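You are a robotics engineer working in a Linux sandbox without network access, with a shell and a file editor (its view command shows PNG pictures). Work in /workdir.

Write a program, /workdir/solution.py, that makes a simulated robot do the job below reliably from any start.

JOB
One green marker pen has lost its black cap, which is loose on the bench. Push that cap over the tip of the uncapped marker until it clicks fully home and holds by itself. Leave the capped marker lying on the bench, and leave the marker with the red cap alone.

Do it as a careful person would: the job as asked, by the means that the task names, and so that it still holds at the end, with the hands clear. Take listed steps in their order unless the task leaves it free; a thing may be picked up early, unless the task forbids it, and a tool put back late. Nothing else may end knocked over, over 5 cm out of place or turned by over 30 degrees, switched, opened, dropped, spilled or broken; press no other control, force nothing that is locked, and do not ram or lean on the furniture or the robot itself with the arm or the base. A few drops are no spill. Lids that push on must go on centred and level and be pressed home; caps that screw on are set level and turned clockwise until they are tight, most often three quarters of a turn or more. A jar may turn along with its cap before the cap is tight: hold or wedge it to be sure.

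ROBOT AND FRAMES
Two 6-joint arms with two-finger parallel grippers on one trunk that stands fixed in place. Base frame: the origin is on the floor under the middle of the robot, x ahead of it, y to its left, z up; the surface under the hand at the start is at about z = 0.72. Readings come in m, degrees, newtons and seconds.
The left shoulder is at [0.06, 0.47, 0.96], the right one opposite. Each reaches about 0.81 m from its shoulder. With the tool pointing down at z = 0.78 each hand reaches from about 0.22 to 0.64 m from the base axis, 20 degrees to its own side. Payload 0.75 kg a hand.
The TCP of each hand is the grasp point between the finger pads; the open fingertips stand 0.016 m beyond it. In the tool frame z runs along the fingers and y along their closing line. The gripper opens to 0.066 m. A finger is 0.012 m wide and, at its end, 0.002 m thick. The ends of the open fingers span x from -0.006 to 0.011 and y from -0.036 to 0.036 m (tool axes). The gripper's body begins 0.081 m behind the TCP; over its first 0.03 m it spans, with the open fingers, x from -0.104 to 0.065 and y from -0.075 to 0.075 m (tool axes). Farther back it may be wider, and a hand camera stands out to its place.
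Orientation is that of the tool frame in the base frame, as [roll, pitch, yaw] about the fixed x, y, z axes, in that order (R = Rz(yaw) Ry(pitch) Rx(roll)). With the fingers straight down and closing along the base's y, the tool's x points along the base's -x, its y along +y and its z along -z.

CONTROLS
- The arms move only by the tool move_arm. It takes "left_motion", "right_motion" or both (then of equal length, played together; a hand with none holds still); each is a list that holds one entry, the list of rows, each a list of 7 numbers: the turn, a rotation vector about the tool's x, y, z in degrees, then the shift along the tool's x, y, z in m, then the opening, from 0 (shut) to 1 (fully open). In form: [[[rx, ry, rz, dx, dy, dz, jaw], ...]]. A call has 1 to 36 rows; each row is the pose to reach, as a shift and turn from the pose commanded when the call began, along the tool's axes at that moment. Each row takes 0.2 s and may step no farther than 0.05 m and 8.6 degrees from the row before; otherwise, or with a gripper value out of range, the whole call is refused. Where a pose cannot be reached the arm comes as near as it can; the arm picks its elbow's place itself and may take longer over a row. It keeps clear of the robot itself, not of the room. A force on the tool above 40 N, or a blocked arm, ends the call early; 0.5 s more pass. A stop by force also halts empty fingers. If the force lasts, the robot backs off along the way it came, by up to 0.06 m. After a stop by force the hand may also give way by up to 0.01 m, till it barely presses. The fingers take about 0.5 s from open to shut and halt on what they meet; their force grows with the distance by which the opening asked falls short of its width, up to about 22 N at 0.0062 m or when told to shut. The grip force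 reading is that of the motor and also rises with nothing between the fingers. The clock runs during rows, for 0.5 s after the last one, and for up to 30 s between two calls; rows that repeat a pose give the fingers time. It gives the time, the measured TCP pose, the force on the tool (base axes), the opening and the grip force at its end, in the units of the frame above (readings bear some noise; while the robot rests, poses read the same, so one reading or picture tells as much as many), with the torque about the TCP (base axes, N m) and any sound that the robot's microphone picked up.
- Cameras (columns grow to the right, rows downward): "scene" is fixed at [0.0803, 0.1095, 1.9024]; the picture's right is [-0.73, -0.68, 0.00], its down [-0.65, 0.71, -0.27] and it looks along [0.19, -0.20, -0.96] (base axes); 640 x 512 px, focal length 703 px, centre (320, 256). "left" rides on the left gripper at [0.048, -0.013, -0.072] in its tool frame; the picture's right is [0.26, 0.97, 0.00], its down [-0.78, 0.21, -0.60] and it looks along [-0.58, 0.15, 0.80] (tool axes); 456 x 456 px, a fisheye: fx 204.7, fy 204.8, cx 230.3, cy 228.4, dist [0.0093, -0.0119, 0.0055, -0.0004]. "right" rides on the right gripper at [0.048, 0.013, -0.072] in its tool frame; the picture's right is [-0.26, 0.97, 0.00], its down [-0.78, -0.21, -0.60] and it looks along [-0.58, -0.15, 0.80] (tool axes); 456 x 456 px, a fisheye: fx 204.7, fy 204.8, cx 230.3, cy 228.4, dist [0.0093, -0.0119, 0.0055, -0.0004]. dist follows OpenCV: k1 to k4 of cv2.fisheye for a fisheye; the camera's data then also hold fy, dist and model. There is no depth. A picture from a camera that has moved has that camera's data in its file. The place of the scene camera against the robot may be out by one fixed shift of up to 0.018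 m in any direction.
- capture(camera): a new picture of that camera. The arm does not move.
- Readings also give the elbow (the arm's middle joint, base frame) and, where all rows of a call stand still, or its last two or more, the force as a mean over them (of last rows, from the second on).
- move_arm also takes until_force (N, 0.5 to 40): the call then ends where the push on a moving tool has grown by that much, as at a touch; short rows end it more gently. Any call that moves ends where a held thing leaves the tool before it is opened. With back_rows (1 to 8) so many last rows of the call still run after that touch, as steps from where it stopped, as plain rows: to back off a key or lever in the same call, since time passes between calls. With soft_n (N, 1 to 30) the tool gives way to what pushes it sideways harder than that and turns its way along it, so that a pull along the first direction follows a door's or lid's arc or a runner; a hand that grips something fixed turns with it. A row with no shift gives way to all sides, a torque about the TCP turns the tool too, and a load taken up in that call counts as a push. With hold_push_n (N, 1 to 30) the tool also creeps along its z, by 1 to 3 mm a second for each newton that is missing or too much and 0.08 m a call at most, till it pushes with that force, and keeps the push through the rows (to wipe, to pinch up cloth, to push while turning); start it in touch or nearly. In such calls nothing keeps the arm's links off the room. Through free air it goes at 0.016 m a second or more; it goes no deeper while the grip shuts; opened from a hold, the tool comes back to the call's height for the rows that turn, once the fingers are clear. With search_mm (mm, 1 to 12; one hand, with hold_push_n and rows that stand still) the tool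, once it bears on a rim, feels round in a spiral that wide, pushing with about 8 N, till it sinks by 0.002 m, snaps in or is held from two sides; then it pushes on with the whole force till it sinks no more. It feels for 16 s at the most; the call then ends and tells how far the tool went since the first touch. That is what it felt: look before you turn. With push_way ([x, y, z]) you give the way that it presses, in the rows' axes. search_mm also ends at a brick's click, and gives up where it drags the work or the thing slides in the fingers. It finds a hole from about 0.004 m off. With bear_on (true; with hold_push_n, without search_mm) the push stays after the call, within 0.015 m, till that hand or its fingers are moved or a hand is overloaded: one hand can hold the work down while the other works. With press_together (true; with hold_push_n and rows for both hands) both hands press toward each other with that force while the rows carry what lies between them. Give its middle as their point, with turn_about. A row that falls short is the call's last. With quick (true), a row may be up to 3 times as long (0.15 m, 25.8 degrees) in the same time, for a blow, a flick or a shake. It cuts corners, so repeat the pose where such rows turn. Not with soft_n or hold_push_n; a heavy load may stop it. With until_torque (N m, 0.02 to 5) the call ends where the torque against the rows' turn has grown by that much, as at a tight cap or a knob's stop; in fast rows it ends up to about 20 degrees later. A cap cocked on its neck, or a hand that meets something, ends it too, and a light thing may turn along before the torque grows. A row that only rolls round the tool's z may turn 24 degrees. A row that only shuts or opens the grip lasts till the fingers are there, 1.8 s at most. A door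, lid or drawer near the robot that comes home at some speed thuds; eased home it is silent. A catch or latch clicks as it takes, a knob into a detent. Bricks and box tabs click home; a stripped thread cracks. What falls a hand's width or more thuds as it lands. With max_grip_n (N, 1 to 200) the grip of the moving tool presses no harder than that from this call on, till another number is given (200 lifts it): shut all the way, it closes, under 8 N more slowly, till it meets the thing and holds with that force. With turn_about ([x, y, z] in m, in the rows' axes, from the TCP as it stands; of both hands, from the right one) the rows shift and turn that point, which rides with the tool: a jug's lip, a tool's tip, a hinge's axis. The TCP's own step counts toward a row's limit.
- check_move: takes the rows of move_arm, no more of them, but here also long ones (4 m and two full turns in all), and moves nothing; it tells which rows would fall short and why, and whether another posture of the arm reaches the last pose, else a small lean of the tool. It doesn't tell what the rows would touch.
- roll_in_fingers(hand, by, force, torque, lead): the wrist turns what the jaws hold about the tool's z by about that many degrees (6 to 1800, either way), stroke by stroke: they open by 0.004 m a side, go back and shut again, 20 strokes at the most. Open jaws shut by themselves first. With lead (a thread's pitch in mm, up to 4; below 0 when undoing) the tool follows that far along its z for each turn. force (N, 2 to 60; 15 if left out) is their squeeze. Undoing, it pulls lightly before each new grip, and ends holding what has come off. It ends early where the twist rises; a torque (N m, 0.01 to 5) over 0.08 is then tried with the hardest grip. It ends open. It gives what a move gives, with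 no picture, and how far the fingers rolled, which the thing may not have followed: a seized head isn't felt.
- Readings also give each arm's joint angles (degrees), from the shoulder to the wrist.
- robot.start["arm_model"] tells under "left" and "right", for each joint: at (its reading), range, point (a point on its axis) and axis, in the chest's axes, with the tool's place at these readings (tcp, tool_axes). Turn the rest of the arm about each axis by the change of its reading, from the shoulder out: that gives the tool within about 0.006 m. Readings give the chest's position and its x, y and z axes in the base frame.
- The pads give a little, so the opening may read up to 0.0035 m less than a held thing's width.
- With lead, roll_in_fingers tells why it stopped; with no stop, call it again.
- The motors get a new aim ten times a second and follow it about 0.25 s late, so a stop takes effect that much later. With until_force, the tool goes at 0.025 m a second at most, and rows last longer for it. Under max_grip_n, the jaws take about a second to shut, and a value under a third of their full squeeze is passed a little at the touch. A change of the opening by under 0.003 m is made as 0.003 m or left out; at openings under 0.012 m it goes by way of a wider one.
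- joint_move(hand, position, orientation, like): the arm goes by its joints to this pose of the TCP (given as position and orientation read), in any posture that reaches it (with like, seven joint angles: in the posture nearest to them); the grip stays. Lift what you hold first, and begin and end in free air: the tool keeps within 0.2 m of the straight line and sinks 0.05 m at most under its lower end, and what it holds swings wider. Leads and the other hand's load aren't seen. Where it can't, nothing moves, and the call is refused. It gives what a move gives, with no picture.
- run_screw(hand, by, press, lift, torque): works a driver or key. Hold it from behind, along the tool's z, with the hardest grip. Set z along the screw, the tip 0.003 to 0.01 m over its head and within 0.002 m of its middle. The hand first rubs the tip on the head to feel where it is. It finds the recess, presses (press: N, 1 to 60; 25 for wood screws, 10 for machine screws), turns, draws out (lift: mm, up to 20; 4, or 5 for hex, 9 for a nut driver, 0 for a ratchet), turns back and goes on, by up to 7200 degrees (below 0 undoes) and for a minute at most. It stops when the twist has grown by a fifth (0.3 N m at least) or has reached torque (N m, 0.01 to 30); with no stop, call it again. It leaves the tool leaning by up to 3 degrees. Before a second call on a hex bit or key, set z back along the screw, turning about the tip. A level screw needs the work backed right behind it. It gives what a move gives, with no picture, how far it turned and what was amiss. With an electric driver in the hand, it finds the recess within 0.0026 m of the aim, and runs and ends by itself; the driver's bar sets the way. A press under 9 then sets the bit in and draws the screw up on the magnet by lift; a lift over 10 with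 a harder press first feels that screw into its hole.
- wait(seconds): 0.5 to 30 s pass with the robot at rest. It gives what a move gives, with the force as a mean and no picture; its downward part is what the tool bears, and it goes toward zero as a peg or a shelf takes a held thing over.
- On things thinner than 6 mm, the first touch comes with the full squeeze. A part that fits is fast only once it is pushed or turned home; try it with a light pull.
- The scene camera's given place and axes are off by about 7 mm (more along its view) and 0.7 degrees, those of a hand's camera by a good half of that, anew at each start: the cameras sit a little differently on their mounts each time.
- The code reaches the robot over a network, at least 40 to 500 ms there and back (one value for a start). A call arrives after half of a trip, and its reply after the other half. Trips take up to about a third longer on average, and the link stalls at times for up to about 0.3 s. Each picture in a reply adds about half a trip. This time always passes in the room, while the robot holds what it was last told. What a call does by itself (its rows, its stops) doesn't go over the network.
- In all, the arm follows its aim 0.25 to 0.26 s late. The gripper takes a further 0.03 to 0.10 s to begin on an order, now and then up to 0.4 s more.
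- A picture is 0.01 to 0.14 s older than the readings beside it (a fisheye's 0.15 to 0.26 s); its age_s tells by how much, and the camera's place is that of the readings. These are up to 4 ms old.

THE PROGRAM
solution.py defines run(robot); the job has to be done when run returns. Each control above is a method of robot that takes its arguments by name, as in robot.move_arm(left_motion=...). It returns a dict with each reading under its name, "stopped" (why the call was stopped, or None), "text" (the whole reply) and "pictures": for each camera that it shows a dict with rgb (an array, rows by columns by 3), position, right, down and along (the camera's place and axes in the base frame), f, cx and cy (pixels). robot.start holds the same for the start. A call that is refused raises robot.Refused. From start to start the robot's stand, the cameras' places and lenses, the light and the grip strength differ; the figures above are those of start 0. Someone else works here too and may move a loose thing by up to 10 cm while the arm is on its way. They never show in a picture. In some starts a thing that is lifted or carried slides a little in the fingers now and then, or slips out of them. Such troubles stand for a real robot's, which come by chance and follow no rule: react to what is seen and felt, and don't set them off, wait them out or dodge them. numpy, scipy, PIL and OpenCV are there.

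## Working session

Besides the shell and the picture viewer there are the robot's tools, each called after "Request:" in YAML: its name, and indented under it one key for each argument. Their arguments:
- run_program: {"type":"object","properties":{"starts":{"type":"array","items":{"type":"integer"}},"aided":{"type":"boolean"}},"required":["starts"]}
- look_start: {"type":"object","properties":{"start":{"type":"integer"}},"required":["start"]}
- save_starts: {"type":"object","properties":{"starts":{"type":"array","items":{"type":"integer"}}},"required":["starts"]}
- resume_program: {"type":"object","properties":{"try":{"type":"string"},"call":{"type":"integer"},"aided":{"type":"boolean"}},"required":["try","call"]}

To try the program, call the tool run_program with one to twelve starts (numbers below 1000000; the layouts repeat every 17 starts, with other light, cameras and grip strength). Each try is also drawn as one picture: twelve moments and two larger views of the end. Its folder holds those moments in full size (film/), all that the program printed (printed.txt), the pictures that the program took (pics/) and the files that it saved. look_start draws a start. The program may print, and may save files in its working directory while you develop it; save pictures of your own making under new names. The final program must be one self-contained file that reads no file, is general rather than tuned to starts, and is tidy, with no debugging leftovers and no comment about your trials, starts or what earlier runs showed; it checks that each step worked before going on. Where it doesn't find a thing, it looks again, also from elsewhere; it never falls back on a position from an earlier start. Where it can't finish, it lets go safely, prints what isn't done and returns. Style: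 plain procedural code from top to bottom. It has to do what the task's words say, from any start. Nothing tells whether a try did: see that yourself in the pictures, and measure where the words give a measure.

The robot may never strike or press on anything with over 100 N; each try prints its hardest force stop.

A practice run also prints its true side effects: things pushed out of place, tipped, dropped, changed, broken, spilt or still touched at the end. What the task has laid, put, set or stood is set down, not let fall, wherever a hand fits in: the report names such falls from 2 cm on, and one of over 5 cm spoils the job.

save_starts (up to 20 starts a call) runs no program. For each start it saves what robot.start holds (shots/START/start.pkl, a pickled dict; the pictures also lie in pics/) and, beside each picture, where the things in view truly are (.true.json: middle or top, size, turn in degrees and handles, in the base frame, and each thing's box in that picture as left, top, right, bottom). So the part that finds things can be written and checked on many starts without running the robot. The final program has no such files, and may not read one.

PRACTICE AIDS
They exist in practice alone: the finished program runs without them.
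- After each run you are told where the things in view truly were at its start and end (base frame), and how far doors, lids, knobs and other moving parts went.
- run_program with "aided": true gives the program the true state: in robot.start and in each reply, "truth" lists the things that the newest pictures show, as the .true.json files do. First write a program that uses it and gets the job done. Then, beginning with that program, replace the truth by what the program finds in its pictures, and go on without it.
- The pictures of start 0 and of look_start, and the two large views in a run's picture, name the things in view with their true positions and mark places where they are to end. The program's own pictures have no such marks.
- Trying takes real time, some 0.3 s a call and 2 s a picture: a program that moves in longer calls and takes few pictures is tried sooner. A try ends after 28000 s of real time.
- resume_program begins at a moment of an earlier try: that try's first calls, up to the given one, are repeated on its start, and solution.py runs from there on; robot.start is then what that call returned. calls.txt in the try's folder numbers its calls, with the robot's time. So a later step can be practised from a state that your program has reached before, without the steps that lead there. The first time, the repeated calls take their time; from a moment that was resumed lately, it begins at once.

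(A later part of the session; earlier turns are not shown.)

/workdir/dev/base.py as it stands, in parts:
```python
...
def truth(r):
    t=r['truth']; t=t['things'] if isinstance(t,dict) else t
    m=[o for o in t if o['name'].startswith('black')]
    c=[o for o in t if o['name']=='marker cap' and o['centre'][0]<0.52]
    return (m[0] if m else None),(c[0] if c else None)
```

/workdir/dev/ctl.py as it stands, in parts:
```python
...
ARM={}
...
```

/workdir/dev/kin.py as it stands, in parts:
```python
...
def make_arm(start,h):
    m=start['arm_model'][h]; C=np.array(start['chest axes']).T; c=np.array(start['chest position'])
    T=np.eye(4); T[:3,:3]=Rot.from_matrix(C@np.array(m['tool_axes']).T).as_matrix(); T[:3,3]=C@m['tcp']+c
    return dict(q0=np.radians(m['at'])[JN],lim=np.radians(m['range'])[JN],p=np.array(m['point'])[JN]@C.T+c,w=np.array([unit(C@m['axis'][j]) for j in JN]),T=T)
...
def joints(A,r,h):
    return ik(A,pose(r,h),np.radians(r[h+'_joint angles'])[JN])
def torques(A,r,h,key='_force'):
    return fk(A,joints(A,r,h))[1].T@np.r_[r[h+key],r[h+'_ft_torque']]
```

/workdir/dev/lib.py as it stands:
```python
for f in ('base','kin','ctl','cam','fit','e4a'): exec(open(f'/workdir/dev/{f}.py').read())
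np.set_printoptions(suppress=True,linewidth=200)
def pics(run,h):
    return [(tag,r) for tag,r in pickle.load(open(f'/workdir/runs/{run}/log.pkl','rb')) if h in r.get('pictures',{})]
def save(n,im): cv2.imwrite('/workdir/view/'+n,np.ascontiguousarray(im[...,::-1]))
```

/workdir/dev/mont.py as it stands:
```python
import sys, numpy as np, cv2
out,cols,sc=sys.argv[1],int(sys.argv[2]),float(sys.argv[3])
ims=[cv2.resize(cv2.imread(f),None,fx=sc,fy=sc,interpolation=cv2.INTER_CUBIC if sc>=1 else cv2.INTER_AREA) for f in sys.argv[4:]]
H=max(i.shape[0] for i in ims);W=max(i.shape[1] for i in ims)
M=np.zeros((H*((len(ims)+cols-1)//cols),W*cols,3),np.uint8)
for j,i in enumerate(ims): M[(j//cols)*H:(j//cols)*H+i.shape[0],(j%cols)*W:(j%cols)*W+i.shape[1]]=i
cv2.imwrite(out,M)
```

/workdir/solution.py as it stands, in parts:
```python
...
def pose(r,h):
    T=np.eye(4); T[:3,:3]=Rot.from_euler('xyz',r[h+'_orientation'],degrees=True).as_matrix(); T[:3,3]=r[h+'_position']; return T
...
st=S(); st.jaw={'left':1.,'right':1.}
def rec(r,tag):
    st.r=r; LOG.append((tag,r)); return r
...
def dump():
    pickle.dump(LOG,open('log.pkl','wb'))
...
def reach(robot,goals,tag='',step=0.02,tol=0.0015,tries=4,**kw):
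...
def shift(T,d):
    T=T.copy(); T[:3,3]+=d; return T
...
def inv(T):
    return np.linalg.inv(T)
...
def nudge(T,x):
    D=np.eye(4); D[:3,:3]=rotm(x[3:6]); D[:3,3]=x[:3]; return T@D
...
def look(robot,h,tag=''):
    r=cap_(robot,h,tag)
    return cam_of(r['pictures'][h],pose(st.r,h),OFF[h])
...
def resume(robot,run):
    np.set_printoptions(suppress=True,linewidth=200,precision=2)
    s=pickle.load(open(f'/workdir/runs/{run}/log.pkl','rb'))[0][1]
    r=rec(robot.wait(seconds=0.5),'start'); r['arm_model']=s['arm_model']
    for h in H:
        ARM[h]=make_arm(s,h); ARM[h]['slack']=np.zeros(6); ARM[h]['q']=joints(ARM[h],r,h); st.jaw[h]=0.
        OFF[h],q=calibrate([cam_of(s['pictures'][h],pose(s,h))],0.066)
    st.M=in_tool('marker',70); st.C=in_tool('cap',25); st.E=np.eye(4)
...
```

View /workdir/view/hands_a.png

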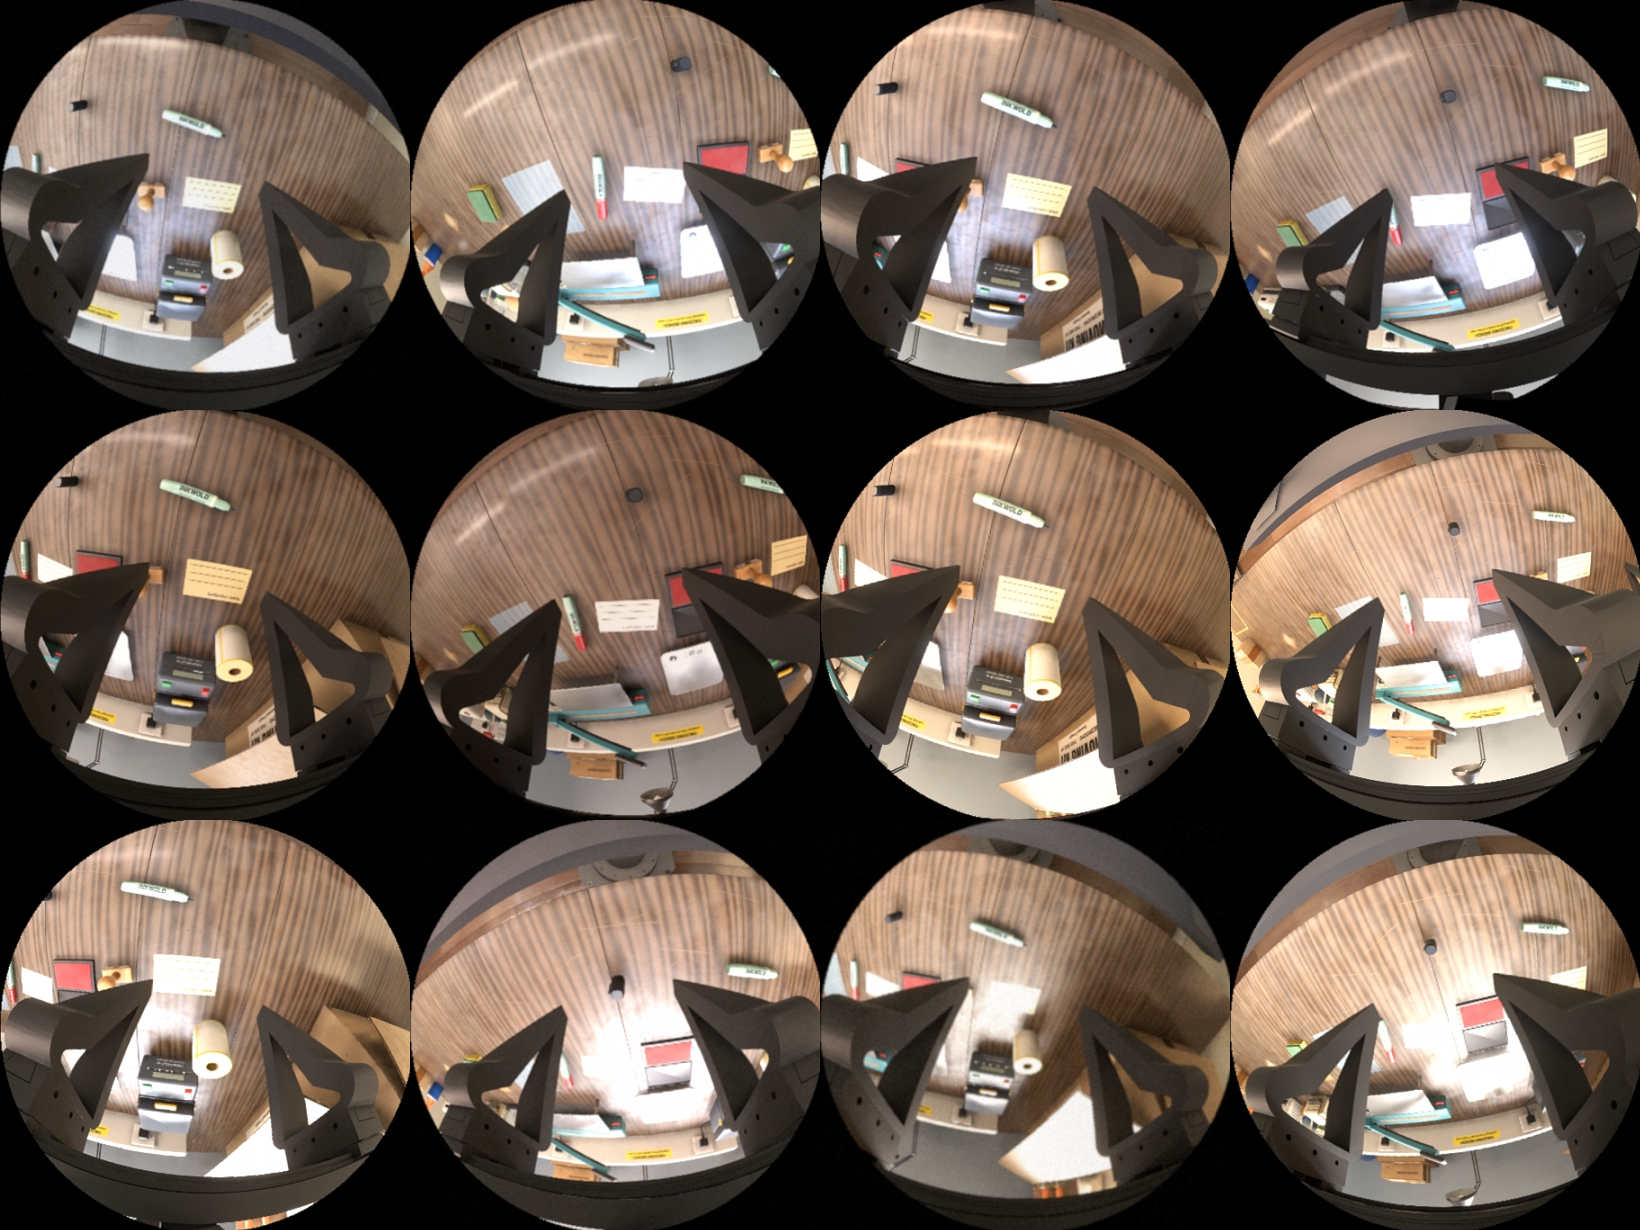

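```bash
cd /workdir; ls runs/005_start1 runs/005_start1/pics runs/006_start1/pics; cat runs/005_start1/printed.txt | cut -c1-260; cat runs/005_start1/calls.txt | cut -c1-200 | head -50
```

```text
runs/005_start1:
calls.txt
film
film.png
log.pkl
pics
printed.txt
solution.py

runs/005_start1/pics:
000_left.json
000_left.png
000_right.json
000_right.png
000_scene.json
000_scene.png
005_left.json
005_left.png
006_right.json
006_right.png
011_left.json
011_left.png
012_right.json
012_right.png
016_left.json
016_left.png
017_right.json
017_right.png
019_left.json
019_left.png
020_right.json
020_right.png
023_left.json
023_left.png
024_right.json
024_right.png
027_left.json
027_left.png
028_right.json
028_right.png
039_left.json
039_left.png
040_right.json
040_right.png
041_scene.json
041_scene.png

runs/006_start1/pics:
041_left.json
041_left.png
042_right.json
042_right.png
047_left.json
047_left.png
048_right.json
048_right.png
053_left.json
053_left.png
054_right.json
054_right.png
057_left.json
057_left.png
058_right.json
058_right.png
060_left.json
060_left.png
061_right.json
061_right.png
064_left.json
064_left.png
065_right.json
065_right.png
067_left.json
067_left.png
068_right.json
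068_right.png
071_left.json
071_left.png
072_right.json
072_right.png
left [-0.0009 -0.0038  0.0009] 0.883038830841916
right [ 0.0076 -0.0007 -0.0073] 0.9088291932506323
h0.080 left t 4.9 err [ 0.6  0.  -3.5] [ 0.2 -0.  -0.1] dq [ 0.01  0.51 -0.12 -0.18 -0.24  0.11] F [-9.2, 12.7, 3.1] 
h0.080 right t 4.9 err [-0.7  0.6 -1.2] [-0.1  0.3  0.2] dq [ 0.04  0.27 -0.23  0.1   0.3  -0.15] F [11.2, 10.5, -5.2] 
h0.080 left t 6.1 err [-1.8  1.5 -0.8] [ 0.5  0.5 -0. ] dq [ 0.03  0.11  0.08  0.14  0.46 -0.2 ] F [11.5, -14.7, -6.3] 
h0.080 left t 7.2 err [0.7 0.1 0.7] [-0.1 -0.5  0.2] dq [ 0.04 -0.18  0.19 -0.3  -0.24  0.46] F [1.2, -0.2, -7.9] 
  seen left [(np.float64(0.9), 117)] [0.3699 0.1923 0.7311] [0.1715 0.9841 0.046 ] [-25.3863   4.2803  75.4693]
  seen right [(np.float64(0.91), 69)] [ 0.3528 -0.0895  0.7163] [ 0.0546 -0.0335 -0.9979] [43.8013 -4.4544 70.7452]
h0.035 left t 11.2 err [ 0.6 -2.2  0.7] [-0.2 -0.2 -0. ] dq [ 0.12  0.04 -0.3  -0.03 -0.05  0.14] F [-8.8, 10.5, 5.7] 
h0.035 right t 11.2 err [ 1.3 -1.1 -1.3] [ 0.   0.  -0.1] dq [-0.22  0.18 -0.    0.2  -0.09 -0.33] F [2.8, 0.9, 5.3] 
h0.035 left t 12.4 err [ 0.   0.2 -0.7] [ 0.1  0.2 -0.5] dq [ 0.01  0.1  -0.   -0.09 -0.02 -0.51] F [1.2, -3.3, 3.9] 
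h0.035 right t 12.4 err [-2.2 -0.4  0.3] [-0.4 -0.   0.1] dq [ 0.29 -0.24  0.21 -0.82  0.05  0.88] F [10.3, 9.7, -7.5] 
h0.035 right t 13.5 err [0.4 0.3 0.3] [ 0.3  0.2 -0.1] dq [-0.14  0.03 -0.03  0.66  0.09 -0.52] F [-8.7, -7.4, 4.4] 
  seen left [(np.float64(0.9), 119)] [0.3687 0.1913 0.7324] [0.1704 0.9837 0.057 ] [-13.4899  -0.7137  29.7454]
  seen right [(np.float64(0.88), 67)] [ 0.3487 -0.0876  0.7149] [ 0.0494 -0.0292 -0.9984] [14.4122  4.3141 33.8306]
h0.012 left t 16.7 err [0.3 0.1 2.2] [-0.1  0.1  0.1] dq [-0.09 -0.28 -0.    0.17  0.24 -0.21] F [-7.2, 10.0, 6.3] 
h0.012 right t 16.7 err [ 0.9  0.1 -0.1] [ 0.2 -0.1 -0.1] dq [-0.1   0.04  0.02  0.46 -0.19 -0.43] F [2.8, 1.5, 4.9] 
h0.012 left t 17.9 err [ 0.3 -0.7 -1.3] [0.1 0.1 0.3] dq [ 0.    0.38 -0.45  0.1   0.26  0.16] F [-9.2, 12.4, 5.8] 
  seen left [(np.float64(0.81), 123)] [0.3685 0.1908 0.7323] [0.171  0.984  0.0496] [-3.6252 -0.3118 10.2155]
  seen right [(np.float64(0.85), 67)] [ 0.3474 -0.0862  0.7153] [ 0.0534  0.0043 -0.9986] [ 3.2446  1.8045 10.2496]
h0.000 left t 20.6 err [-0.4  1.  -0.1] [-0.1 -0.2 -0.1] dq [-0.   -0.26  0.56 -0.17 -0.5   0.11] F [3.2, -3.3, 4.8] 
h0.000 right t 20.6 err [1.4 1.  0.6] [ 0.  -0.3  0.3] dq [ 0.01  0.07 -0.35 -0.43  0.08  0.11] F [-6.2, -7.6, 5.8] 
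  seen left [(np.float64(0.79), 119)] [0.3682 0.1904 0.7329] [0.1708 0.9841 0.0481] [-1.0085  0.2242 -1.1393]
  seen right [(np.float64(0.8), 67)] [ 0.3469 -0.0854  0.715 ] [ 0.0528  0.0238 -0.9983] [0.586  2.0899 0.7528]
shut [('left', 0.0184, 33.4), ('right', 0.02, 32.9)]
({'name': 'black-ink marker pen', 'centre': [0.359, 0.161, 0.73], 'size': [0.02, 0.02, 0.123], 'yaw': -178.0, 'tilt': 90, 'foot_top_z': [0.72, 0.74]}, {'name': 'marker cap', 'centre': [0.355, -0.079, 0.744], 'size': [0.021, 0.021, 0.048], 'yaw': -95.0, 'tilt':
lift left t 27.2 err [-1.7 -0.5 -1.5] [ 0.2  0.6 -0.1] dq [ 0.06  0.36 -0.34  0.45  0.45 -0.4 ] F [9.8, -12.7, -9.7] 
lift right t 27.2 err [0.4 0.6 1. ] [-0.3 -0.  -0.1] dq [ 0.13 -0.03 -0.34 -1.    0.3   1.17] F [0.8, 1.5, -8.5] 
({'name': 'black-ink marker pen', 'centre': [0.358, 0.161, 0.763], 'size': [0.02, 0.02, 0.123], 'yaw': -16.0, 'tilt': 90, 'foot_top_z': [0.754, 0.773]}, {'name': 'marker cap', 'centre': [0.354, -0.079, 0.78], 'size': [0.021, 0.021, 0.048], 'yaw': -95.0, 'tilt'
away right t 34.2 err [-2.3 -0.8 -1.3] [0.5 0.5 0.2] dq [-0.16  0.29  0.28  0.38  0.71 -0.47] F [1.3, 1.4, 4.5] 
mate left t 42.4 err [-7.8  2.5 -3.7] [-1.  -7.9 -9.7] dq [ 0.78 -0.03 -0.92 -5.06  0.43 -7.62] F [3.3, -2.8, 4.1] 
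mate left t 44.1 err [ 1.7 -0.6 -0.1] [-0.2  0.1  0.1] dq [-0.14  0.26 -0.34  0.18  0.18 -0.09] F [1.7, -3.1, 4.9] 
mate left t 45.2 err [-0.1  1.8 -1.1] [0.3 0.3 0.2] dq [-0.14 -0.    0.21 -0.16 -0.01  0.32] F [12.2, -9.3, -11.0] 
mate right t 46.8 err [2.5 0.3 1.2] [-0.1 -0.5  0. ] dq [-0.07 -0.1  -0.34 -0.34 -0.29  0.08] F [-8.0, -7.5, 5.6] 
mate right t 47.9 err [-1.1  0.9 -0.8] [-0.1 -0.1 -0.2] dq [ 0.28 -0.03  0.26  0.67 -0.38 -0.45] F [3.1, 1.0, 2.9] 
mate right t 49.0 err [0.6 0.6 0.6] [-0.1 -0.   0.4] dq [-0.04  0.08 -0.48 -0.85  0.19  0.62] F [-10.3, -4.3, 5.0] 
({'name': 'black-ink marker pen', 'centre': [0.323, 0.025, 0.776], 'size': [0.02, 0.02, 0.123], 'yaw': 52.0, 'tilt': 70, 'foot_top_z': [0.742, 0.809]}, {'name': 'marker cap', 'centre': [0.378, -0.057, 0.81], 'size': [0.021, 0.021, 0.048], 'yaw': -169.0, 'tilt'
1 4.9 s move_arm
2 6.1 s move_arm
3 7.2 s move_arm
4 7.7 s capture
5 8.4 s capture
6 11.2 s move_arm
7 12.4 s move_arm
8 13.5 s move_arm
9 14.0 s capture
10 14.7 s capture
11 16.7 s move_arm
12 17.9 s move_arm
13 18.4 s capture
14 19.1 s capture
15 20.6 s move_arm
16 21.1 s capture
17 21.7 s capture
18 24.0 s move_arm
19 24.4 s capture
20 25.1 s capture
21 27.2 s move_arm
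22 27.6 s capture
23 28.4 s capture
24 34.2 s move_arm
25 42.4 s move_arm
26 44.1 s move_arm
27 45.2 s move_arm
28 46.8 s move_arm
29 47.9 s move_arm
30 49.0 s move_arm
31 49.5 s capture
32 50.1 s capture
33 50.8 s capture
```

```bash
cd /workdir; ls runs/008_start1/pics | head -40 | tr '\n' ' '; python dev/mont.py view/mate_a.png 4 0.9 runs/005_start1/pics/{019_left,020_right,027_left,028_right,039_left,040_right}.png runs/006_start1/pics/{057_left,058_right,064_left,065_right,071_left,072_right}.png; cat runs/006_start1/printed.txt | cut -c1-220 | grep REL; cat runs/008_start1/printed.txt | cut -c1-220
```

```text
075_right.json 075_right.png 077_left.json 077_left.png 079_right.json 079_right.png 080_left.json 080_left.png 083_right.json 083_right.png 084_left.json 084_left.png 086_right.json 086_right.png 087_left.json 087_left.png 090_right.json 090_right.png 091_left.json 091_left.png 093_right.json 093_right.png 094_left.json 094_left.png 097_right.json 097_right.png 098_left.json 098_left.png 100_right.json 100_right.png 101_left.json 101_left.png 104_right.json 104_right.png 105_left.json 105_left.png 107_right.json 107_right.png 108_left.json 108_left.png   REL [ 6.88 -3.24 51.58] [-11.63   0.72] roll 80 [0.94, 0.85, 0.85, 0.87] M [-1.73  0.07 -1.89] [ 7.75 -0.37] C [-1.86  0.28  1.58] [ 1.37 -1.47]
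  REL [-3.56  1.58 40.11] [-0.23 -2.39] roll 90 [0.94, 0.79, 0.83, 0.85] M [-2.34 -0.08 -1.87] [ 7.65 -0.43] C [-1.39  0.2   1.76] [ 3.12 -1.05]
  REL [-2.09  0.25 32.46] [-0.11 -0.23] roll 90 [0.94, 0.75, 0.87, 0.81] M [-2.17  0.18 -1.91] [ 7.56 -0.35] C [-1.02 -0.2   1.97] [ 3.12 -0.98]
  REL [ 0.39 -1.41 26.21] [-0.13  0.1 ] roll 90 [0.93, 0.73, 0.87, 0.87] M [-2.7   0.27 -2.24] [ 7.43 -0.27] C [-1.67 -0.02  2.18] [ 3.01 -1.18]
  REL [-0.69 -0.77 17.84] [ 0.13 -0.11] roll 90 [0.92, 0.74, 0.87, 0.9] M [-3.18  0.05 -1.96] [ 7.08 -0.39] C [-2.12  0.29  2.16] [ 2.89 -1.11]
  REL [-0.46 -0.15 13.06] [0.2  0.39] roll 90 [0.9, 0.67, 0.84, 0.89] M [-3.08 -0.15 -1.7 ] [ 7.09 -0.36] C [-1.64  0.    2.9 ] [ 2.97 -1.02]
  REL [-0.48 -0.14  4.87] [-0.67  0.3 ] roll 90 [0.91, 0.64, 0.83, 0.85] M [-3.22  0.12 -1.99] [ 7.07 -0.37] C [-1.37  0.11  3.87] [ 3.19 -0.83]
  REL [-0.43 -0.33  1.43] [ 0.22 -0.25] roll 90 [0.89, 0.65, 0.84, 0.88] M [-3.48  0.03 -1.97] [ 6.75 -0.3 ] C [-1.87  0.25  2.27] [ 3.12 -0.9 ]
push right t 79.1 err [ 1.1  0.2 -5. ] [-0.1  0.2 -0.2] dq [-0.06  0.82 -0.39  0.36 -0.07 -0.25] F [-4.4, -13.3, 10.0] 
push left t 79.1 err [-0.9  3.5 -5.1] [0.9 0.2 0.2] dq [-0.09  0.2   0.47 -0.39 -0.5   0.25] F [-13.8, 16.8, 2.1] 
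   axial F -19.5 12.2 moved 0.0 0.0 [] 0.0184 0.0199
   true gap 53.5 [0.324, 0.029, 0.773] 71 71
push right t 82.0 err [ 1.7 -2.4 -2.4] [-0.4 -0.  -0.3] dq [-0.25  0.15  0.09 -0.22 -0.23  0.04] F [10.8, 1.3, -4.9] 
push left t 82.0 err [-0.3  0.8 -3.2] [ 0.3 -0.  -0. ] dq [ 0.01  0.32  0.01 -0.03 -0.2  -0.15] F [13.6, -3.6, -16.4] 
   axial F 3.8 2.3 moved -3.0 -3.3 [] 0.0184 0.0199
   true gap 53.9 [0.323, 0.029, 0.774] 71 71
push right t 84.9 err [ 0.6 -2.1 -0.7] [-0.5  0.1 -0.2] dq [-0.13 -0.14  0.17 -0.56 -0.22  0.59] F [0.0, -14.7, -3.8] 
push left t 84.9 err [-1.8  1.2 -1.7] [-0.   0.2 -0.1] dq [-0.02  0.11  0.37  0.31  0.09 -0.5 ] F [11.7, -2.0, -16.4] 
   axial F 1.6 10.7 moved -2.9 -3.3 [] 0.0184 0.0199
   true gap 52.7 [0.322, 0.029, 0.777] 71 71
push right t 87.5 err [ 1.3 -0.4 -0.7] [ 0.  -0.4 -0. ] dq [-0.07  0.08  0.01  0.26 -0.23 -0.59] F [-4.2, -19.8, 9.8] 
push left t 87.5 err [-0.5  2.3 -0.9] [0.5 0.2 0.1] dq [-0.1  -0.15  0.31 -0.44 -0.11  0.44] F [-4.5, 14.1, -12.9] 
   axial F -18.0 17.5 moved -3.3 -3.6 [] 0.0184 0.0199
   true gap 53.5 [0.323, 0.031, 0.777] 71 71
push right t 90.2 err [ 3.3 -2.6  0.2] [ 0.1 -0.2 -0. ] dq [-0.52 -0.01 -0.03 -0.24  0.2  -0.27] F [-4.1, -20.2, 9.2] 
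push left t 90.2 err [ 1.1  0.9 -0.2] [ 0.4 -0.1 -0.1] dq [-0.08 -0.03 -0.2  -0.7  -0.07  0.51] F [-17.1, 27.2, 3.4] 
   axial F -29.1 17.7 moved -3.6 -4.9 [] 0.0184 0.0199
   true gap 52.2 [0.325, 0.029, 0.777] 71 71
push right t 93.0 err [ 2.3 -1.8 -0.5] [-0.1 -0.2 -0.4] dq [-0.26 -0.05  0.12  0.06 -0.24 -0.15] F [13.8, -9.1, -3.3] 
push left t 93.0 err [ 0.7  1.1 -1.4] [-0.  -0.3 -0.2] dq [-0.14  0.16 -0.   -0.04  0.   -0.51] F [-13.6, 26.1, 2.9] 
   axial F -26.7 12.8 moved -1.9 -3.2 [] 0.0185 0.0199
   true gap 52.2 [0.325, 0.028, 0.777] 70 71
push right t 95.7 err [ 1.6 -1.8 -0.3] [-0.5 -0.  -0.2] dq [-0.18 -0.12 -0.03 -0.8  -0.25  0.79] F [0.0, -21.3, -2.3] 
push left t 95.7 err [-0.9  1.4 -1.6] [ 0.1  0.4 -0.1] dq [-0.13  0.23  0.06 -0.05  0.34 -0.05] F [-3.9, 16.5, -14.0] 
   axial F -20.0 16.6 moved -1.0 -2.7 [] 0.0185 0.0199
   true gap 53.1 [0.323, 0.028, 0.777] 70 71
push right t 98.4 err [ 2.9 -0.6 -0.1] [ 0.3 -0.5  0.1] dq [-0.31  0.17 -0.17  0.33  0.09 -0.87] F [-2.6, -27.1, 10.8] 
push left t 98.4 err [ 0.3  1.5 -2.1] [ 0.5 -0.3 -0.3] dq [-0.05  0.13 -0.11 -0.74 -0.17  0.19] F [0.7, 15.8, -15.5] 
   axial F -17.8 24.6 moved -1.0 -2.6 [] 0.0184 0.02
   true gap 52.6 [0.325, 0.028, 0.776] 69 70
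push right t 101.1 err [ 2.8 -1.3  1.4] [ 0.   0.1 -0.1] dq [-0.39 -0.07 -0.24 -0.6   0.28  0.55] F [15.5, -12.3, -5.0] 
push left t 101.1 err [-0.3  1.  -0.4] [ 0.2  0.1 -0.2] dq [-0.06 -0.01  0.01 -0.37  0.09  0.21] F [-2.7, 18.9, -13.9] 
   axial F -21.4 15.6 moved -0.8 -2.9 [] 0.0184 0.02
   true gap 52.6 [0.324, 0.027, 0.778] 69 69
push right t 103.9 err [ 2.8 -0.9  2.3] [ 0.2 -0.3 -0.5] dq [-0.24 -0.31  0.17  0.43 -0.19 -0.29] F [16.9, -13.3, -2.5] 
push left t 103.9 err [ 0.4  1.3 -0.1] [ 0.  -0.3 -0.2] dq [-0.11 -0.12  0.18 -0.12 -0.09 -0.37] F [-13.8, 31.2, 2.3] 
   axial F -31.2 17.9 moved 0.1 -2.0 [] 0.0185 0.0202
   true gap 53.1 [0.325, 0.027, 0.779] 69 69
push right t 107.0 err [ 1.4 -1.  -0.6] [-0.1  0.2 -0.4] dq [-0.16  0.05 -0.02 -0.05 -0.1   0.38] F [-0.4, -0.1, 1.6] stopped in row 2 (left hand): the force on the tool passed its limit at 40 N (the readings are from af
push left t 107.0 err [-2.3  1.3 -2.1] [0.3 0.7 0.2] dq [0.03 0.13 0.35 0.14 0.11 0.32] F [-5.7, 3.4, 1.0] stopped in row 2 (left hand): the force on the tool passed its limit at 40 N (the readings are from after the sto
   axial F -5.1 0.4 moved 1.3 -1.2 ['stops so far: 1, the hardest at 40 N', 'stopped in row 2 (left hand): the force on the tool passed its limit at 40 N (the readings are from after the stop); the commanded pose is now 
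   true gap 52.8 [0.323, 0.026, 0.777] 70 70
push right t 109.7 err [ 2.5 -1.2  0.3] [ 0.1  0.1 -0.5] dq [-0.28 -0.03  0.06  0.34 -0.06 -0.07] F [1.0, -1.2, -0.3] 
push left t 109.7 err [-0.1  1.  -1.6] [ 0.5 -0.4 -0.2] dq [ 0.07 -0.04  0.09 -0.51 -0.42  0.08] F [9.7, -9.2, -14.5] 
   axial F 7.2 1.3 moved 0.4 -2.0 ['stops so far: 1, the hardest at 40 N'] 0.0185 0.02
   true gap 53.4 [0.325, 0.027, 0.777] 70 70
```

View /workdir/view/mate_a.png

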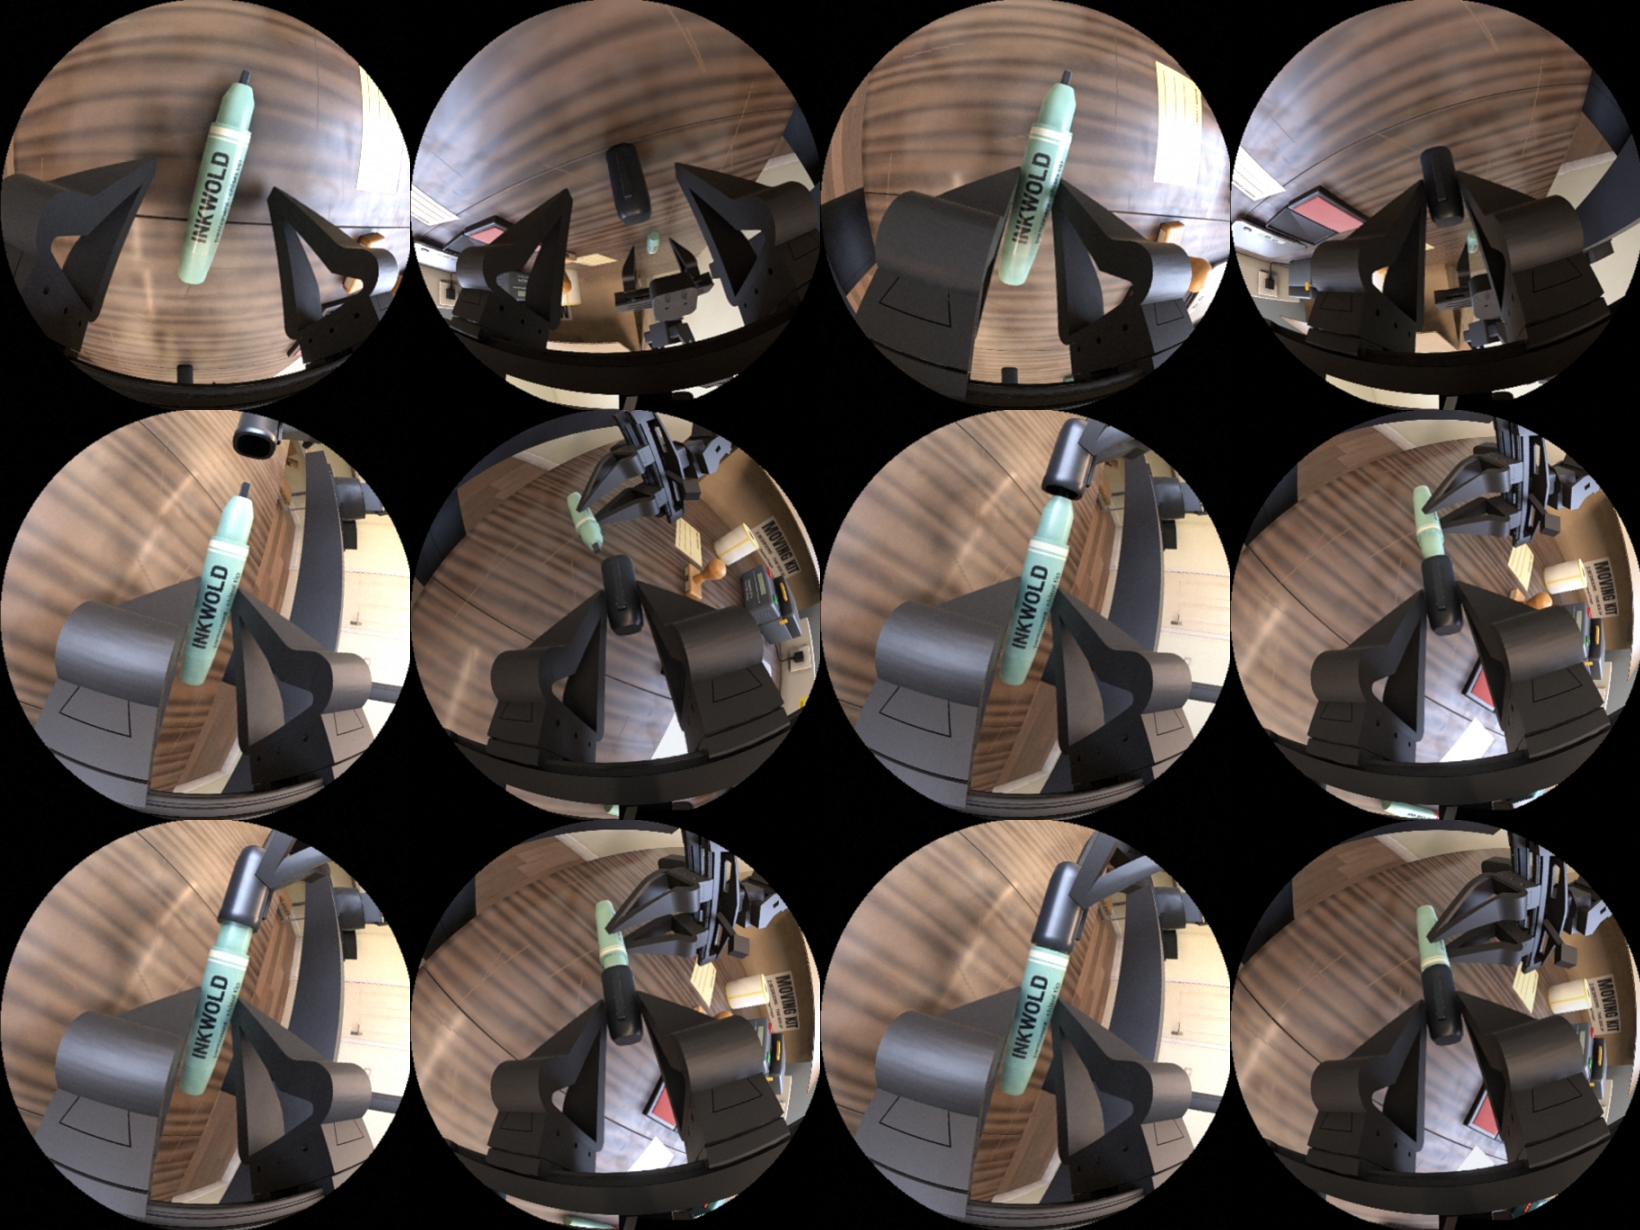

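```bash
cd /workdir; cat > dev/t.py <<'E'
exec(open('dev/lib.py').read())
s=pickle.load(open('runs/005_start1/log.pkl','rb'))[0][1]
for h in H: ARM[h]=make_arm(s,h)
print(np.degrees(ARM['left']['lim']).round().tolist(), np.degrees(ARM['right']['lim']).round().tolist())
print(ARM['left']['p'].round(3), ARM['left']['w'].round(2))
import re
for run in ('008_start1','009_start1'):
    L=pickle.load(open(f'runs/{run}/log.pkl','rb'))
    print(run,set(k for t,r in L for k in r))
    print([t for t,r in L if re.search('click|sound|hear|thud',r['text'])])
# stiffness
for h in H:
    X=[];Y=[]
    for run in('005_start1','006_start1','008_start1','009_start1'):
        for t,r in pickle.load(open(f'runs/{run}/log.pkl','rb')):
            if 'dbg' in r and h in r['dbg'] and not r.get('pictures') and not r['stopped']:
                q0,s0,aim,sl=r['dbg'][h]; q=joints(ARM[h],r,h)
                X.append(np.r_[aim+sl-q]); Y.append(torques(ARM[h],r,h))
    X=np.array(X);Y=np.array(Y)
    print(h,len(X)); 
    if h=='left':
        for x,y in list(zip(X,Y))[-21:]: print(np.degrees(x).round(2),y.round(2))
    print([round(np.polyfit(X[:,j],Y[:,j],1)[0]) for j in range(6)],[round(np.corrcoef(X[:,j],Y[:,j])[0,1],2) for j in range(6)])
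E
python dev/t.py
```

```text
[[-175.0, 175.0], [-104.0, 70.0], [2.0, 178.0], [-175.0, 175.0], [-105.0, 126.0], [-175.0, 175.0]] [[-175.0, 175.0], [-104.0, 70.0], [2.0, 178.0], [-175.0, 175.0], [-105.0, 126.0], [-175.0, 175.0]]
[[0.06  0.47  0.912]
 [0.06  0.47  0.96 ]
 [0.164 0.375 1.232]
 [0.306 0.247 1.173]
 [0.377 0.183 1.144]
 [0.376 0.184 1.039]] [[ 0.    0.   -1.  ]
 [ 0.67  0.74  0.  ]
 [ 0.67  0.74  0.  ]
 [-0.71  0.64  0.29]
 [ 0.67  0.74  0.  ]
 [ 0.01 -0.01  1.  ]]
008_start1 {'left_ft_torque', 'taken', 'stops so far', 'right_opening', 'chest axes', 'right_force', 'text', 'time_s', 'left_force', 'left_elbow', 'left_mean force', 'stopped', 'right_joint angles', 'left_grip_force', "right joints allow a turn about the tool's z of", 'right_elbow', 'right_mean force', 'left_position', 'left_opening', 'stopped in row 2 (left hand)', 'right_grip_force', 'right_ft_torque', 'truth', 'arm_model', 'chest position', 'right_position', 'right_orientation', 'left_orientation', 'pictures', 'dbg', "left joints allow a turn about the tool's z of", 'left_joint angles'}
[]
009_start1 {'left_ft_torque', 'taken', 'stops so far', 'right_opening', 'chest axes', 'right_force', 'text', 'time_s', 'left_force', 'left_elbow', 'left_mean force', 'stopped', 'right_joint angles', 'left_grip_force', "right joints allow a turn about the tool's z of", 'right_elbow', 'right_mean force', 'left_position', 'left_opening', 'right_grip_force', 'right_ft_torque', 'truth', 'arm_model', 'chest position', 'right_position', 'right_orientation', 'left_orientation', 'pictures', 'dbg', "left joints allow a turn about the tool's z of", 'left_joint angles'}
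[]
left 32
[ 0.29 -1.1   0.21 -0.09 -0.27 -0.1 ] [-2.7   2.6  -2.84  0.83 -2.82  0.04]
[ 0.24  0.9  -0.89  0.14  0.45 -0.03] [ 1.04  2.96  7.3  -2.33  1.95  0.26]
[ 0.18 -1.42  0.41  0.28  0.48 -0.07] [-5.04  5.6  -0.73 -0.46 -4.43  0.01]
[ 0.17 -1.21  0.11 -0.08  0.19  0.72] [-4.77  6.03  0.15 -0.52 -4.04  0.13]
[ 0.25 -0.95 -0.73  0.19 -0.17 -0.22] [-1.89  8.57  7.66 -2.71 -0.4   0.27]
[ 0.23  1.13 -0.22  0.95  0.35 -0.73] [-0.06  3.97 10.34 -3.81  2.66  0.13]
[ 0.29  0.94 -0.42  0.29  0.28  0.29] [-1.13  3.64  9.25 -3.63  2.09  0.06]
[ 0.28 -1.33 -0.48 -0.2  -0.08  0.27] [-3.21  9.12  8.09 -3.05 -1.33  0.26]
[ 0.2  -1.23 -0.27  0.48 -0.11 -0.  ] [-4.59  9.58  7.49 -2.9  -1.53  0.4 ]
[ 0.21 -1.09 -0.34  0.62  0.19 -0.43] [-3.92  9.42  8.57 -3.96 -1.62  0.03]
[ 0.26  1.22 -0.6   0.37 -0.19  0.15] [-2.03  4.73 10.84 -4.37  2.52  0.07]
[-0.22 -1.06 -0.51  0.68  0.14 -0.3 ] [-1.38  5.06 -0.93 -0.05 -2.67  0.11]
[-0.06 -0.1  -0.   -0.02  0.25 -0.26] [-1.67  5.09 -2.13  0.33 -3.29  0.07]
[0.15 1.05 0.02 0.05 0.27 0.01] [ 3.61  2.63  6.11 -1.7   2.32  0.3 ]
[ 0.18  1.07  0.35 -0.62  0.31  0.81] [-0.61 -0.78 -2.7   0.83 -1.02 -0.05]
[ 0.12  1.03 -0.16 -0.52  0.06  0.56] [ 1.98  0.63  2.16 -0.49  0.99 -0.01]
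[ 0.05 -0.54  0.56  0.74  0.02 -0.82] [-1.2   2.79 -3.15  0.95 -2.62 -0.03]
[ 0.15  1.46  0.15 -0.37  0.33 -0.02] [ 0.52 -2.21 -1.07  0.31  0.2  -0.02]
[ 0.14  0.97 -0.04 -0.36  0.1   0.3 ] [ 2.68 -1.02  2.41 -0.61  1.98  0.02]
[ 0.11 -0.87  0.78  0.07 -0.32 -0.55] [-1.26  1.07 -2.63  0.97 -1.65  0.05]
[ 0.07  1.21  0.21 -0.79  0.32  0.86] [-0.83 -4.5  -4.22  1.33  0.08 -0.06]
[-158, -129, -459, -112, -70, -4] [np.float64(-0.22), np.float64(-0.64), np.float64(-0.75), np.float64(-0.48), np.float64(-0.14), np.float64(-0.21)]
right 42
[-351, -101, -331, -21, -34, -4] [np.float64(-0.55), np.float64(-0.84), np.float64(-0.78), np.float64(-0.23), np.float64(-0.12), np.float64(-0.31)]
```

```bash
cd /workdir; tail -3 runs/006_start1/calls.txt; cat > dev/e8.py <<'E'
import io,contextlib
def sync(r):
    rec(r,'p')
    for h in H: ARM[h]['q']=joints(ARM[h],r,h)
def run(robot):
    resume(robot,'005_start1')
    st.M=nudge(st.M,[-0.0035,0,-0.002,0,0.12,0])
    try:
        u=(pose(st.r,'left')@st.M)[:3,2]; X0=inv(pose(st.r,'left')@st.M)@pose(st.r,'right')@st.C
        def rel(tag):
            X=inv(pose(st.r,'left')@st.M)@pose(st.r,'right')@st.C; r=st.r
            print(tag,'t',r['time_s'],'rel',(X-X0)[:3,3]*1e3,np.degrees((X-X0)[:2,2]),'axF %.0f %.0f'%(u@r['left_force'],u@r['right_force']),'|F| %.0f %.0f'%(np.linalg.norm(r['left_force']),np.linalg.norm(r['right_force'])),[l[:150] for l in r['text'].split('\n') if not l.startswith(('left','right','chest','time'))])
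            return X[2,3]
        for F in (5,10,15,20,25):
            way=pose(st.r,'right')[:3,:3].T@-u
            sync(robot.move_arm(right_motion=[[[0,0,0,0,0,0,0]]*15],hold_push_n=F,push_way=way.tolist())); z0=rel('push %d'%F)
            look(robot,'left'); look(robot,'right')
            L0=pose(st.r,'left'); R0=pose(st.r,'right')
            for k in range(7):
                sl=(pose(st.r,'left')-L0)[:3,3]@u; sr=(pose(st.r,'right')-R0)[:3,3]@u
                with contextlib.redirect_stdout(io.StringIO()):
                    r=reach(robot,{'right':shift(R0,(sr+0.0015)*u),'left':shift(L0,(sl-0.0015)*u)},'pull',step=0.002,tries=1)
            z1=rel('  pulled')
            if z1-z0<0.002: break
    finally:
        dump()
E
cat dev/{base,kin,ctl,cam,fit,e4a,e5a,e8}.py > solution.py
```

```text
56 76.1 s move_arm
57 76.5 s capture
58 77.1 s capture
```

Request:
resume_program:
  try: "006_start1"
  call: 58

```text
start 1: the program ran to its end; ended at 94 s after 11 calls; force stops 0; side effects: marker/cap tipped; marker was pushed out of place; marker is still touched; marker/cap is still touched; picture: runs/011_start1/film.png
truly, at the start (base frame, m): black-ink marker pen middle [0.359, 0.161, 0.73], turned -53.0 degrees; marker cap middle [0.35, -0.08, 0.744], turned -90.0 degrees; rubber stamp middle [0.515, 0.1, 0.759], turned -82.0 degrees; contents card middle [0.505, 0.23, 0.72], turned -86.0 degrees; ink pad middle [0.525, -0.01, 0.726], turned -90.0 degrees; contents card middle [0.56, -0.15, 0.72], turned -104.0 degrees; red-ink marker pen middle [0.535, -0.252, 0.73], turned 168.0 degrees; ink pad lid middle [0.597, -0.01, 0.732], turned to 170.0 degrees (shut 0.0, open 175.0); marker cap middle [0.587, -0.263, 0.731],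 turned 168.0 degrees; label roll middle [0.63, 0.3, 0.771], turned -90.0 degrees; first bench drawer middle [0.416, 0.167, 0.589], slid to 0.0 (shut 0.0, open 0.32); print button middle [0.738, 0.175, 0.808], slid to -0.0 (shut 0.0, open 0.003); second bench drawer middle [0.416, -0.27, 0.589], slid to 0.0 (shut 0.0, open 0.32); printer switch middle [0.74, 0.268, 0.809], turned to -10.0 degrees (shut -10.0, open 10.0); polythene sleeve middle [0.56, -0.4, 0.72], its own corners [[0.461, -0.335, 0.72], [0.469, -0.475, 0.72], [0.658, -0.465, 0.72], [0.651, -0.325, 0.72]], 100% lying open
truly, at the end (base frame, m): black-ink marker pen middle [0.322, 0.033, 0.776], turned 51.0 degrees; marker cap middle [0.35, -0.012, 0.794], turned -167.0 degrees; ink pad middle [0.525, -0.01, 0.726], turned -90.0 degrees; rubber stamp middle [0.515, 0.1, 0.759], turned -82.0 degrees; first bench drawer middle [0.416, 0.167, 0.589], slid to 0.0 (shut 0.0, open 0.32); contents card middle [0.56, -0.15, 0.72], turned -104.0 degrees; ink pad lid middle [0.597, -0.01, 0.732], turned to 170.0 degrees (shut 0.0, open 175.0); contents card middle [0.505, 0.23, 0.72], turned -86.0 degrees; red-ink marker pen middle [0.535, -0.252, 0.73], turned 168.0 degrees; second bench drawer middle [0.416, -0.27, 0.589], slid to 0.0 (shut 0.0, open 0.32); label roll middle [0.63, 0.3, 0.771], turned -90.0 degrees; print button middle [0.738, 0.175, 0.808], slid to -0.0 (shut 0.0, open 0.003); postal scale middle [0.78, -0.02, 0.729], turned -88.0 degrees; polythene sleeve middle [0.56, -0.4, 0.72], its own corners [[0.461, -0.335, 0.72], [0.469, -0.475, 0.72], [0.658, -0.465, 0.72], [0.651, -0.325, 0.72]], 100% lying open
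truly, parts that move: ink pad lid turns from 0 (shut) to 175 (open) degrees: 170 at the start, 170 to 170 on the way, 170 at the end; first bench drawer slides from 0 (shut) to 320 (open) mm: 0 at the start, 0 to 0 on the way, 0 at the end; print button slides from 0 (shut) to 3 (open) mm: -0 at the start, -0 to -0 on the way, -0 at the end; second bench drawer slides from 0 (shut) to 320 (open) mm: 0 at the start, 0 to 0 on the way, 0 at the end; printer switch turns from -10 (shut) to 10 (open) degrees: -10 at the start, -10 to -10 on the way, -10 at the end
push 5 t 83.0 rel [ 0.04 -0.26 -0.02] [-0.12 -0.3 ] axF -5 11 |F| 7 14 []
  pulled t 94.0 rel [-1.38 -0.43  1.52] [ 0.05 -0.46] axF 12 -4 |F| 22 5 []
```

```bash
cd /workdir; cat > dev/t.py <<'E'
exec(open('dev/lib.py').read())
L=pickle.load(open('runs/008_start1/log.pkl','rb'))
for t,r in [L[3],L[-1]]: print(truth(r))
L=pickle.load(open('runs/011_start1/log.pkl','rb'))
print(L[1][1]['text'])
for t,r in L:
    if not r.get('pictures'): print(t,r['left_position'],r['right_position'],r['left_force'],r['right_force'])
E
python dev/t.py; cat runs/009_start1/printed.txt runs/010_start1/printed.txt
```

```text
({'name': 'black-ink marker pen', 'centre': [0.324, 0.029, 0.773], 'size': [0.02, 0.02, 0.123], 'yaw': 52.0, 'tilt': 71, 'foot_top_z': [0.74, 0.806]}, {'name': 'marker cap', 'centre': [0.351, -0.014, 0.79], 'size': [0.021, 0.021, 0.048], 'yaw': -166.0, 'tilt': 71, 'foot_top_z': [0.768, 0.812]})
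({'name': 'black-ink marker pen', 'centre': [0.325, 0.027, 0.777], 'size': [0.02, 0.02, 0.123], 'yaw': 55.0, 'tilt': 70, 'foot_top_z': [0.743, 0.812]}, {'name': 'marker cap', 'centre': [0.352, -0.015, 0.796], 'size': [0.021, 0.021, 0.048], 'yaw': -166.0, 'tilt': 70, 'foot_top_z': [0.774, 0.818]})
time_s: 83.0
left_position: [0.3239, 0.0419, 0.7825]
left_orientation: [135.0, -29.0, -50.4]
left_force: [1.0, 4.4, -5.3]
left_mean force: [2.34, 3.31, -5.11]
left_ft_torque: [0.0, 0.14, 0.05]
left_opening: 0.0184
left_grip_force: 33.2
left_joint angles: [40.9, 42.8, 0.0, 98.4, 74.2, 51.6, 101.8]
left_elbow: [0.247, 0.308, 1.1399]
right_position: [0.3421, -0.0298, 0.7959]
right_orientation: [133.8, -21.9, 168.9]
right_force: [-3.3, -11.8, 7.3]
right_mean force: [-4.71, -13.7, 8.86]
right_ft_torque: [0.18, 0.2, 0.15]
right_opening: 0.0199
right_grip_force: 33.2
right_joint angles: [43.5, 38.3, 0.0, 103.1, 84.7, 39.2, -6.8]
right_elbow: [0.229, -0.3099, 1.159]
right joints allow a turn about the tool's z of: [180.0, -170.0]
chest position: [0.0, -0.0001, 0.9601]
chest axes: [[1.0, 0.0, 0.0], [0.0, 1.0, 0.0], [0.0, 0.0, 1.0]]
start [0.3237, 0.0404, 0.7833] [0.3417, -0.0314, 0.797] [2.8, 1.6, -5.3] [-5.5, -12.5, 7.9]
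p [0.3239, 0.0419, 0.7825] [0.3421, -0.0298, 0.7959] [1.0, 4.4, -5.3] [-3.3, -11.8, 7.3]
pull [0.3229, 0.0419, 0.7822] [0.3409, -0.0299, 0.7955] [9.5, -5.2, -13.6] [6.4, 1.4, -1.9]
pull [0.3223, 0.0421, 0.7822] [0.3403, -0.0295, 0.7959] [11.9, -9.9, -13.1] [0.9, -1.5, -0.3]
pull [0.3213, 0.0441, 0.7827] [0.3396, -0.0279, 0.796] [4.5, -5.4, -11.9] [4.1, 2.1, -1.8]
pull [0.322, 0.0457, 0.7803] [0.3402, -0.0261, 0.7932] [10.4, -9.0, -12.4] [-5.2, -4.2, 8.7]
pull [0.321, 0.0454, 0.782] [0.339, -0.0266, 0.7953] [7.1, -8.6, -12.2] [7.0, 10.0, -5.1]
pull [0.3212, 0.0463, 0.7804] [0.3393, -0.0267, 0.7935] [10.3, -11.5, -13.4] [-1.8, 4.6, 7.5]
pull [0.3215, 0.0462, 0.7817] [0.3401, -0.0274, 0.7951] [12.4, -12.3, -12.8] [-3.3, 1.2, -3.6]
axial F 10.9 -5.9 apart -0.1 [] true gap 52.6
axial F -14.3 3.1 apart -0.0 [] true gap 52.2
axial F 7.6 -5.3 apart -0.1 [] true gap 53.1
axial F -5.4 -7.6 apart 0.1 [] true gap 53.4
axial F 11.8 -3.8 apart -0.3 [] true gap 52.2
axial F 1.9 -4.4 apart 0.1 [] true gap 52.6
axial F -6.9 -8.6 apart 0.2 [] true gap 53.4
axial F 8.6 -5.1 apart -0.1 [] true gap 53.4
axial F 9.2 -7.3 apart 0.1 [] true gap 52.6
axial F 7.1 0.6 apart -0.0 [] true gap 53.9
axial F 9.6 1.4 apart -0.0 [] true gap 54.7
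axial F 4.1 -4.0 apart 0.2 [] true gap 53.4
axial F -1.7 2.0 apart 1.8 [] true gap 56.0
axial F 11.7 -7.2 apart 2.3 [] true gap 56.3
axial F 6.3 -8.0 apart 4.3 [] true gap 58.4
axial F 12.8 -4.3 apart 6.1 [] true gap 60.4
axial F -7.9 -9.2 apart 7.9 [] true gap 61.6
axial F 6.3 2.1 apart 11.1 [] true gap 65.4
```

```bash
cd /workdir; cat > dev/e8.py <<'E'
def sync(r):
    rec(r,'p')
    for h in H: ARM[h]['q']=joints(ARM[h],r,h)
def run(robot):
    resume(robot,'005_start1')
    st.M=nudge(st.M,[-0.0035,0,-0.002,0,0.12,0])
    try:
        u=(pose(st.r,'left')@st.M)[:3,2]; X0=inv(pose(st.r,'left')@st.M)@pose(st.r,'right')@st.C; P0=pose(st.r,'left')
        def rel(tag):
            X=inv(pose(st.r,'left')@st.M)@pose(st.r,'right')@st.C; r=st.r
            print(tag,'t',r['time_s'],'rel',(X-X0)[:3,3]*1e3,np.degrees((X-X0)[:2,2]),'L',(pose(r,'left')-P0)[:3,3]*1e3,'axF %.0f %.0f'%(u@r['left_force'],u@r['right_force']),'|F| %.0f %.0f'%(np.linalg.norm(r['left_force']),np.linalg.norm(r['right_force'])),[l[:150] for l in r['text'].split('\n') if not l.startswith(('left','right','chest','time'))])
            return (X-X0)[2,3]
        def press(F,n=10):
            way=pose(st.r,'right')[:3,:3].T@-u*np.sign(F)
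            sync(robot.move_arm(right_motion=[[[0,0,0,0,0,0,0]]*n],hold_push_n=abs(F),push_way=way.tolist())); z=rel('press %d'%F)
            look(robot,'left'); return z
        for F in (10,15,20,25): press(F)
        for F in (2,4,6,9,12,15,20,25):
            if press(-F,4)>0.004: break
    finally:
        dump()
E
cat dev/{base,kin,ctl,cam,fit,e4a,e5a,e8}.py > solution.py
```

```text
(no output)
```

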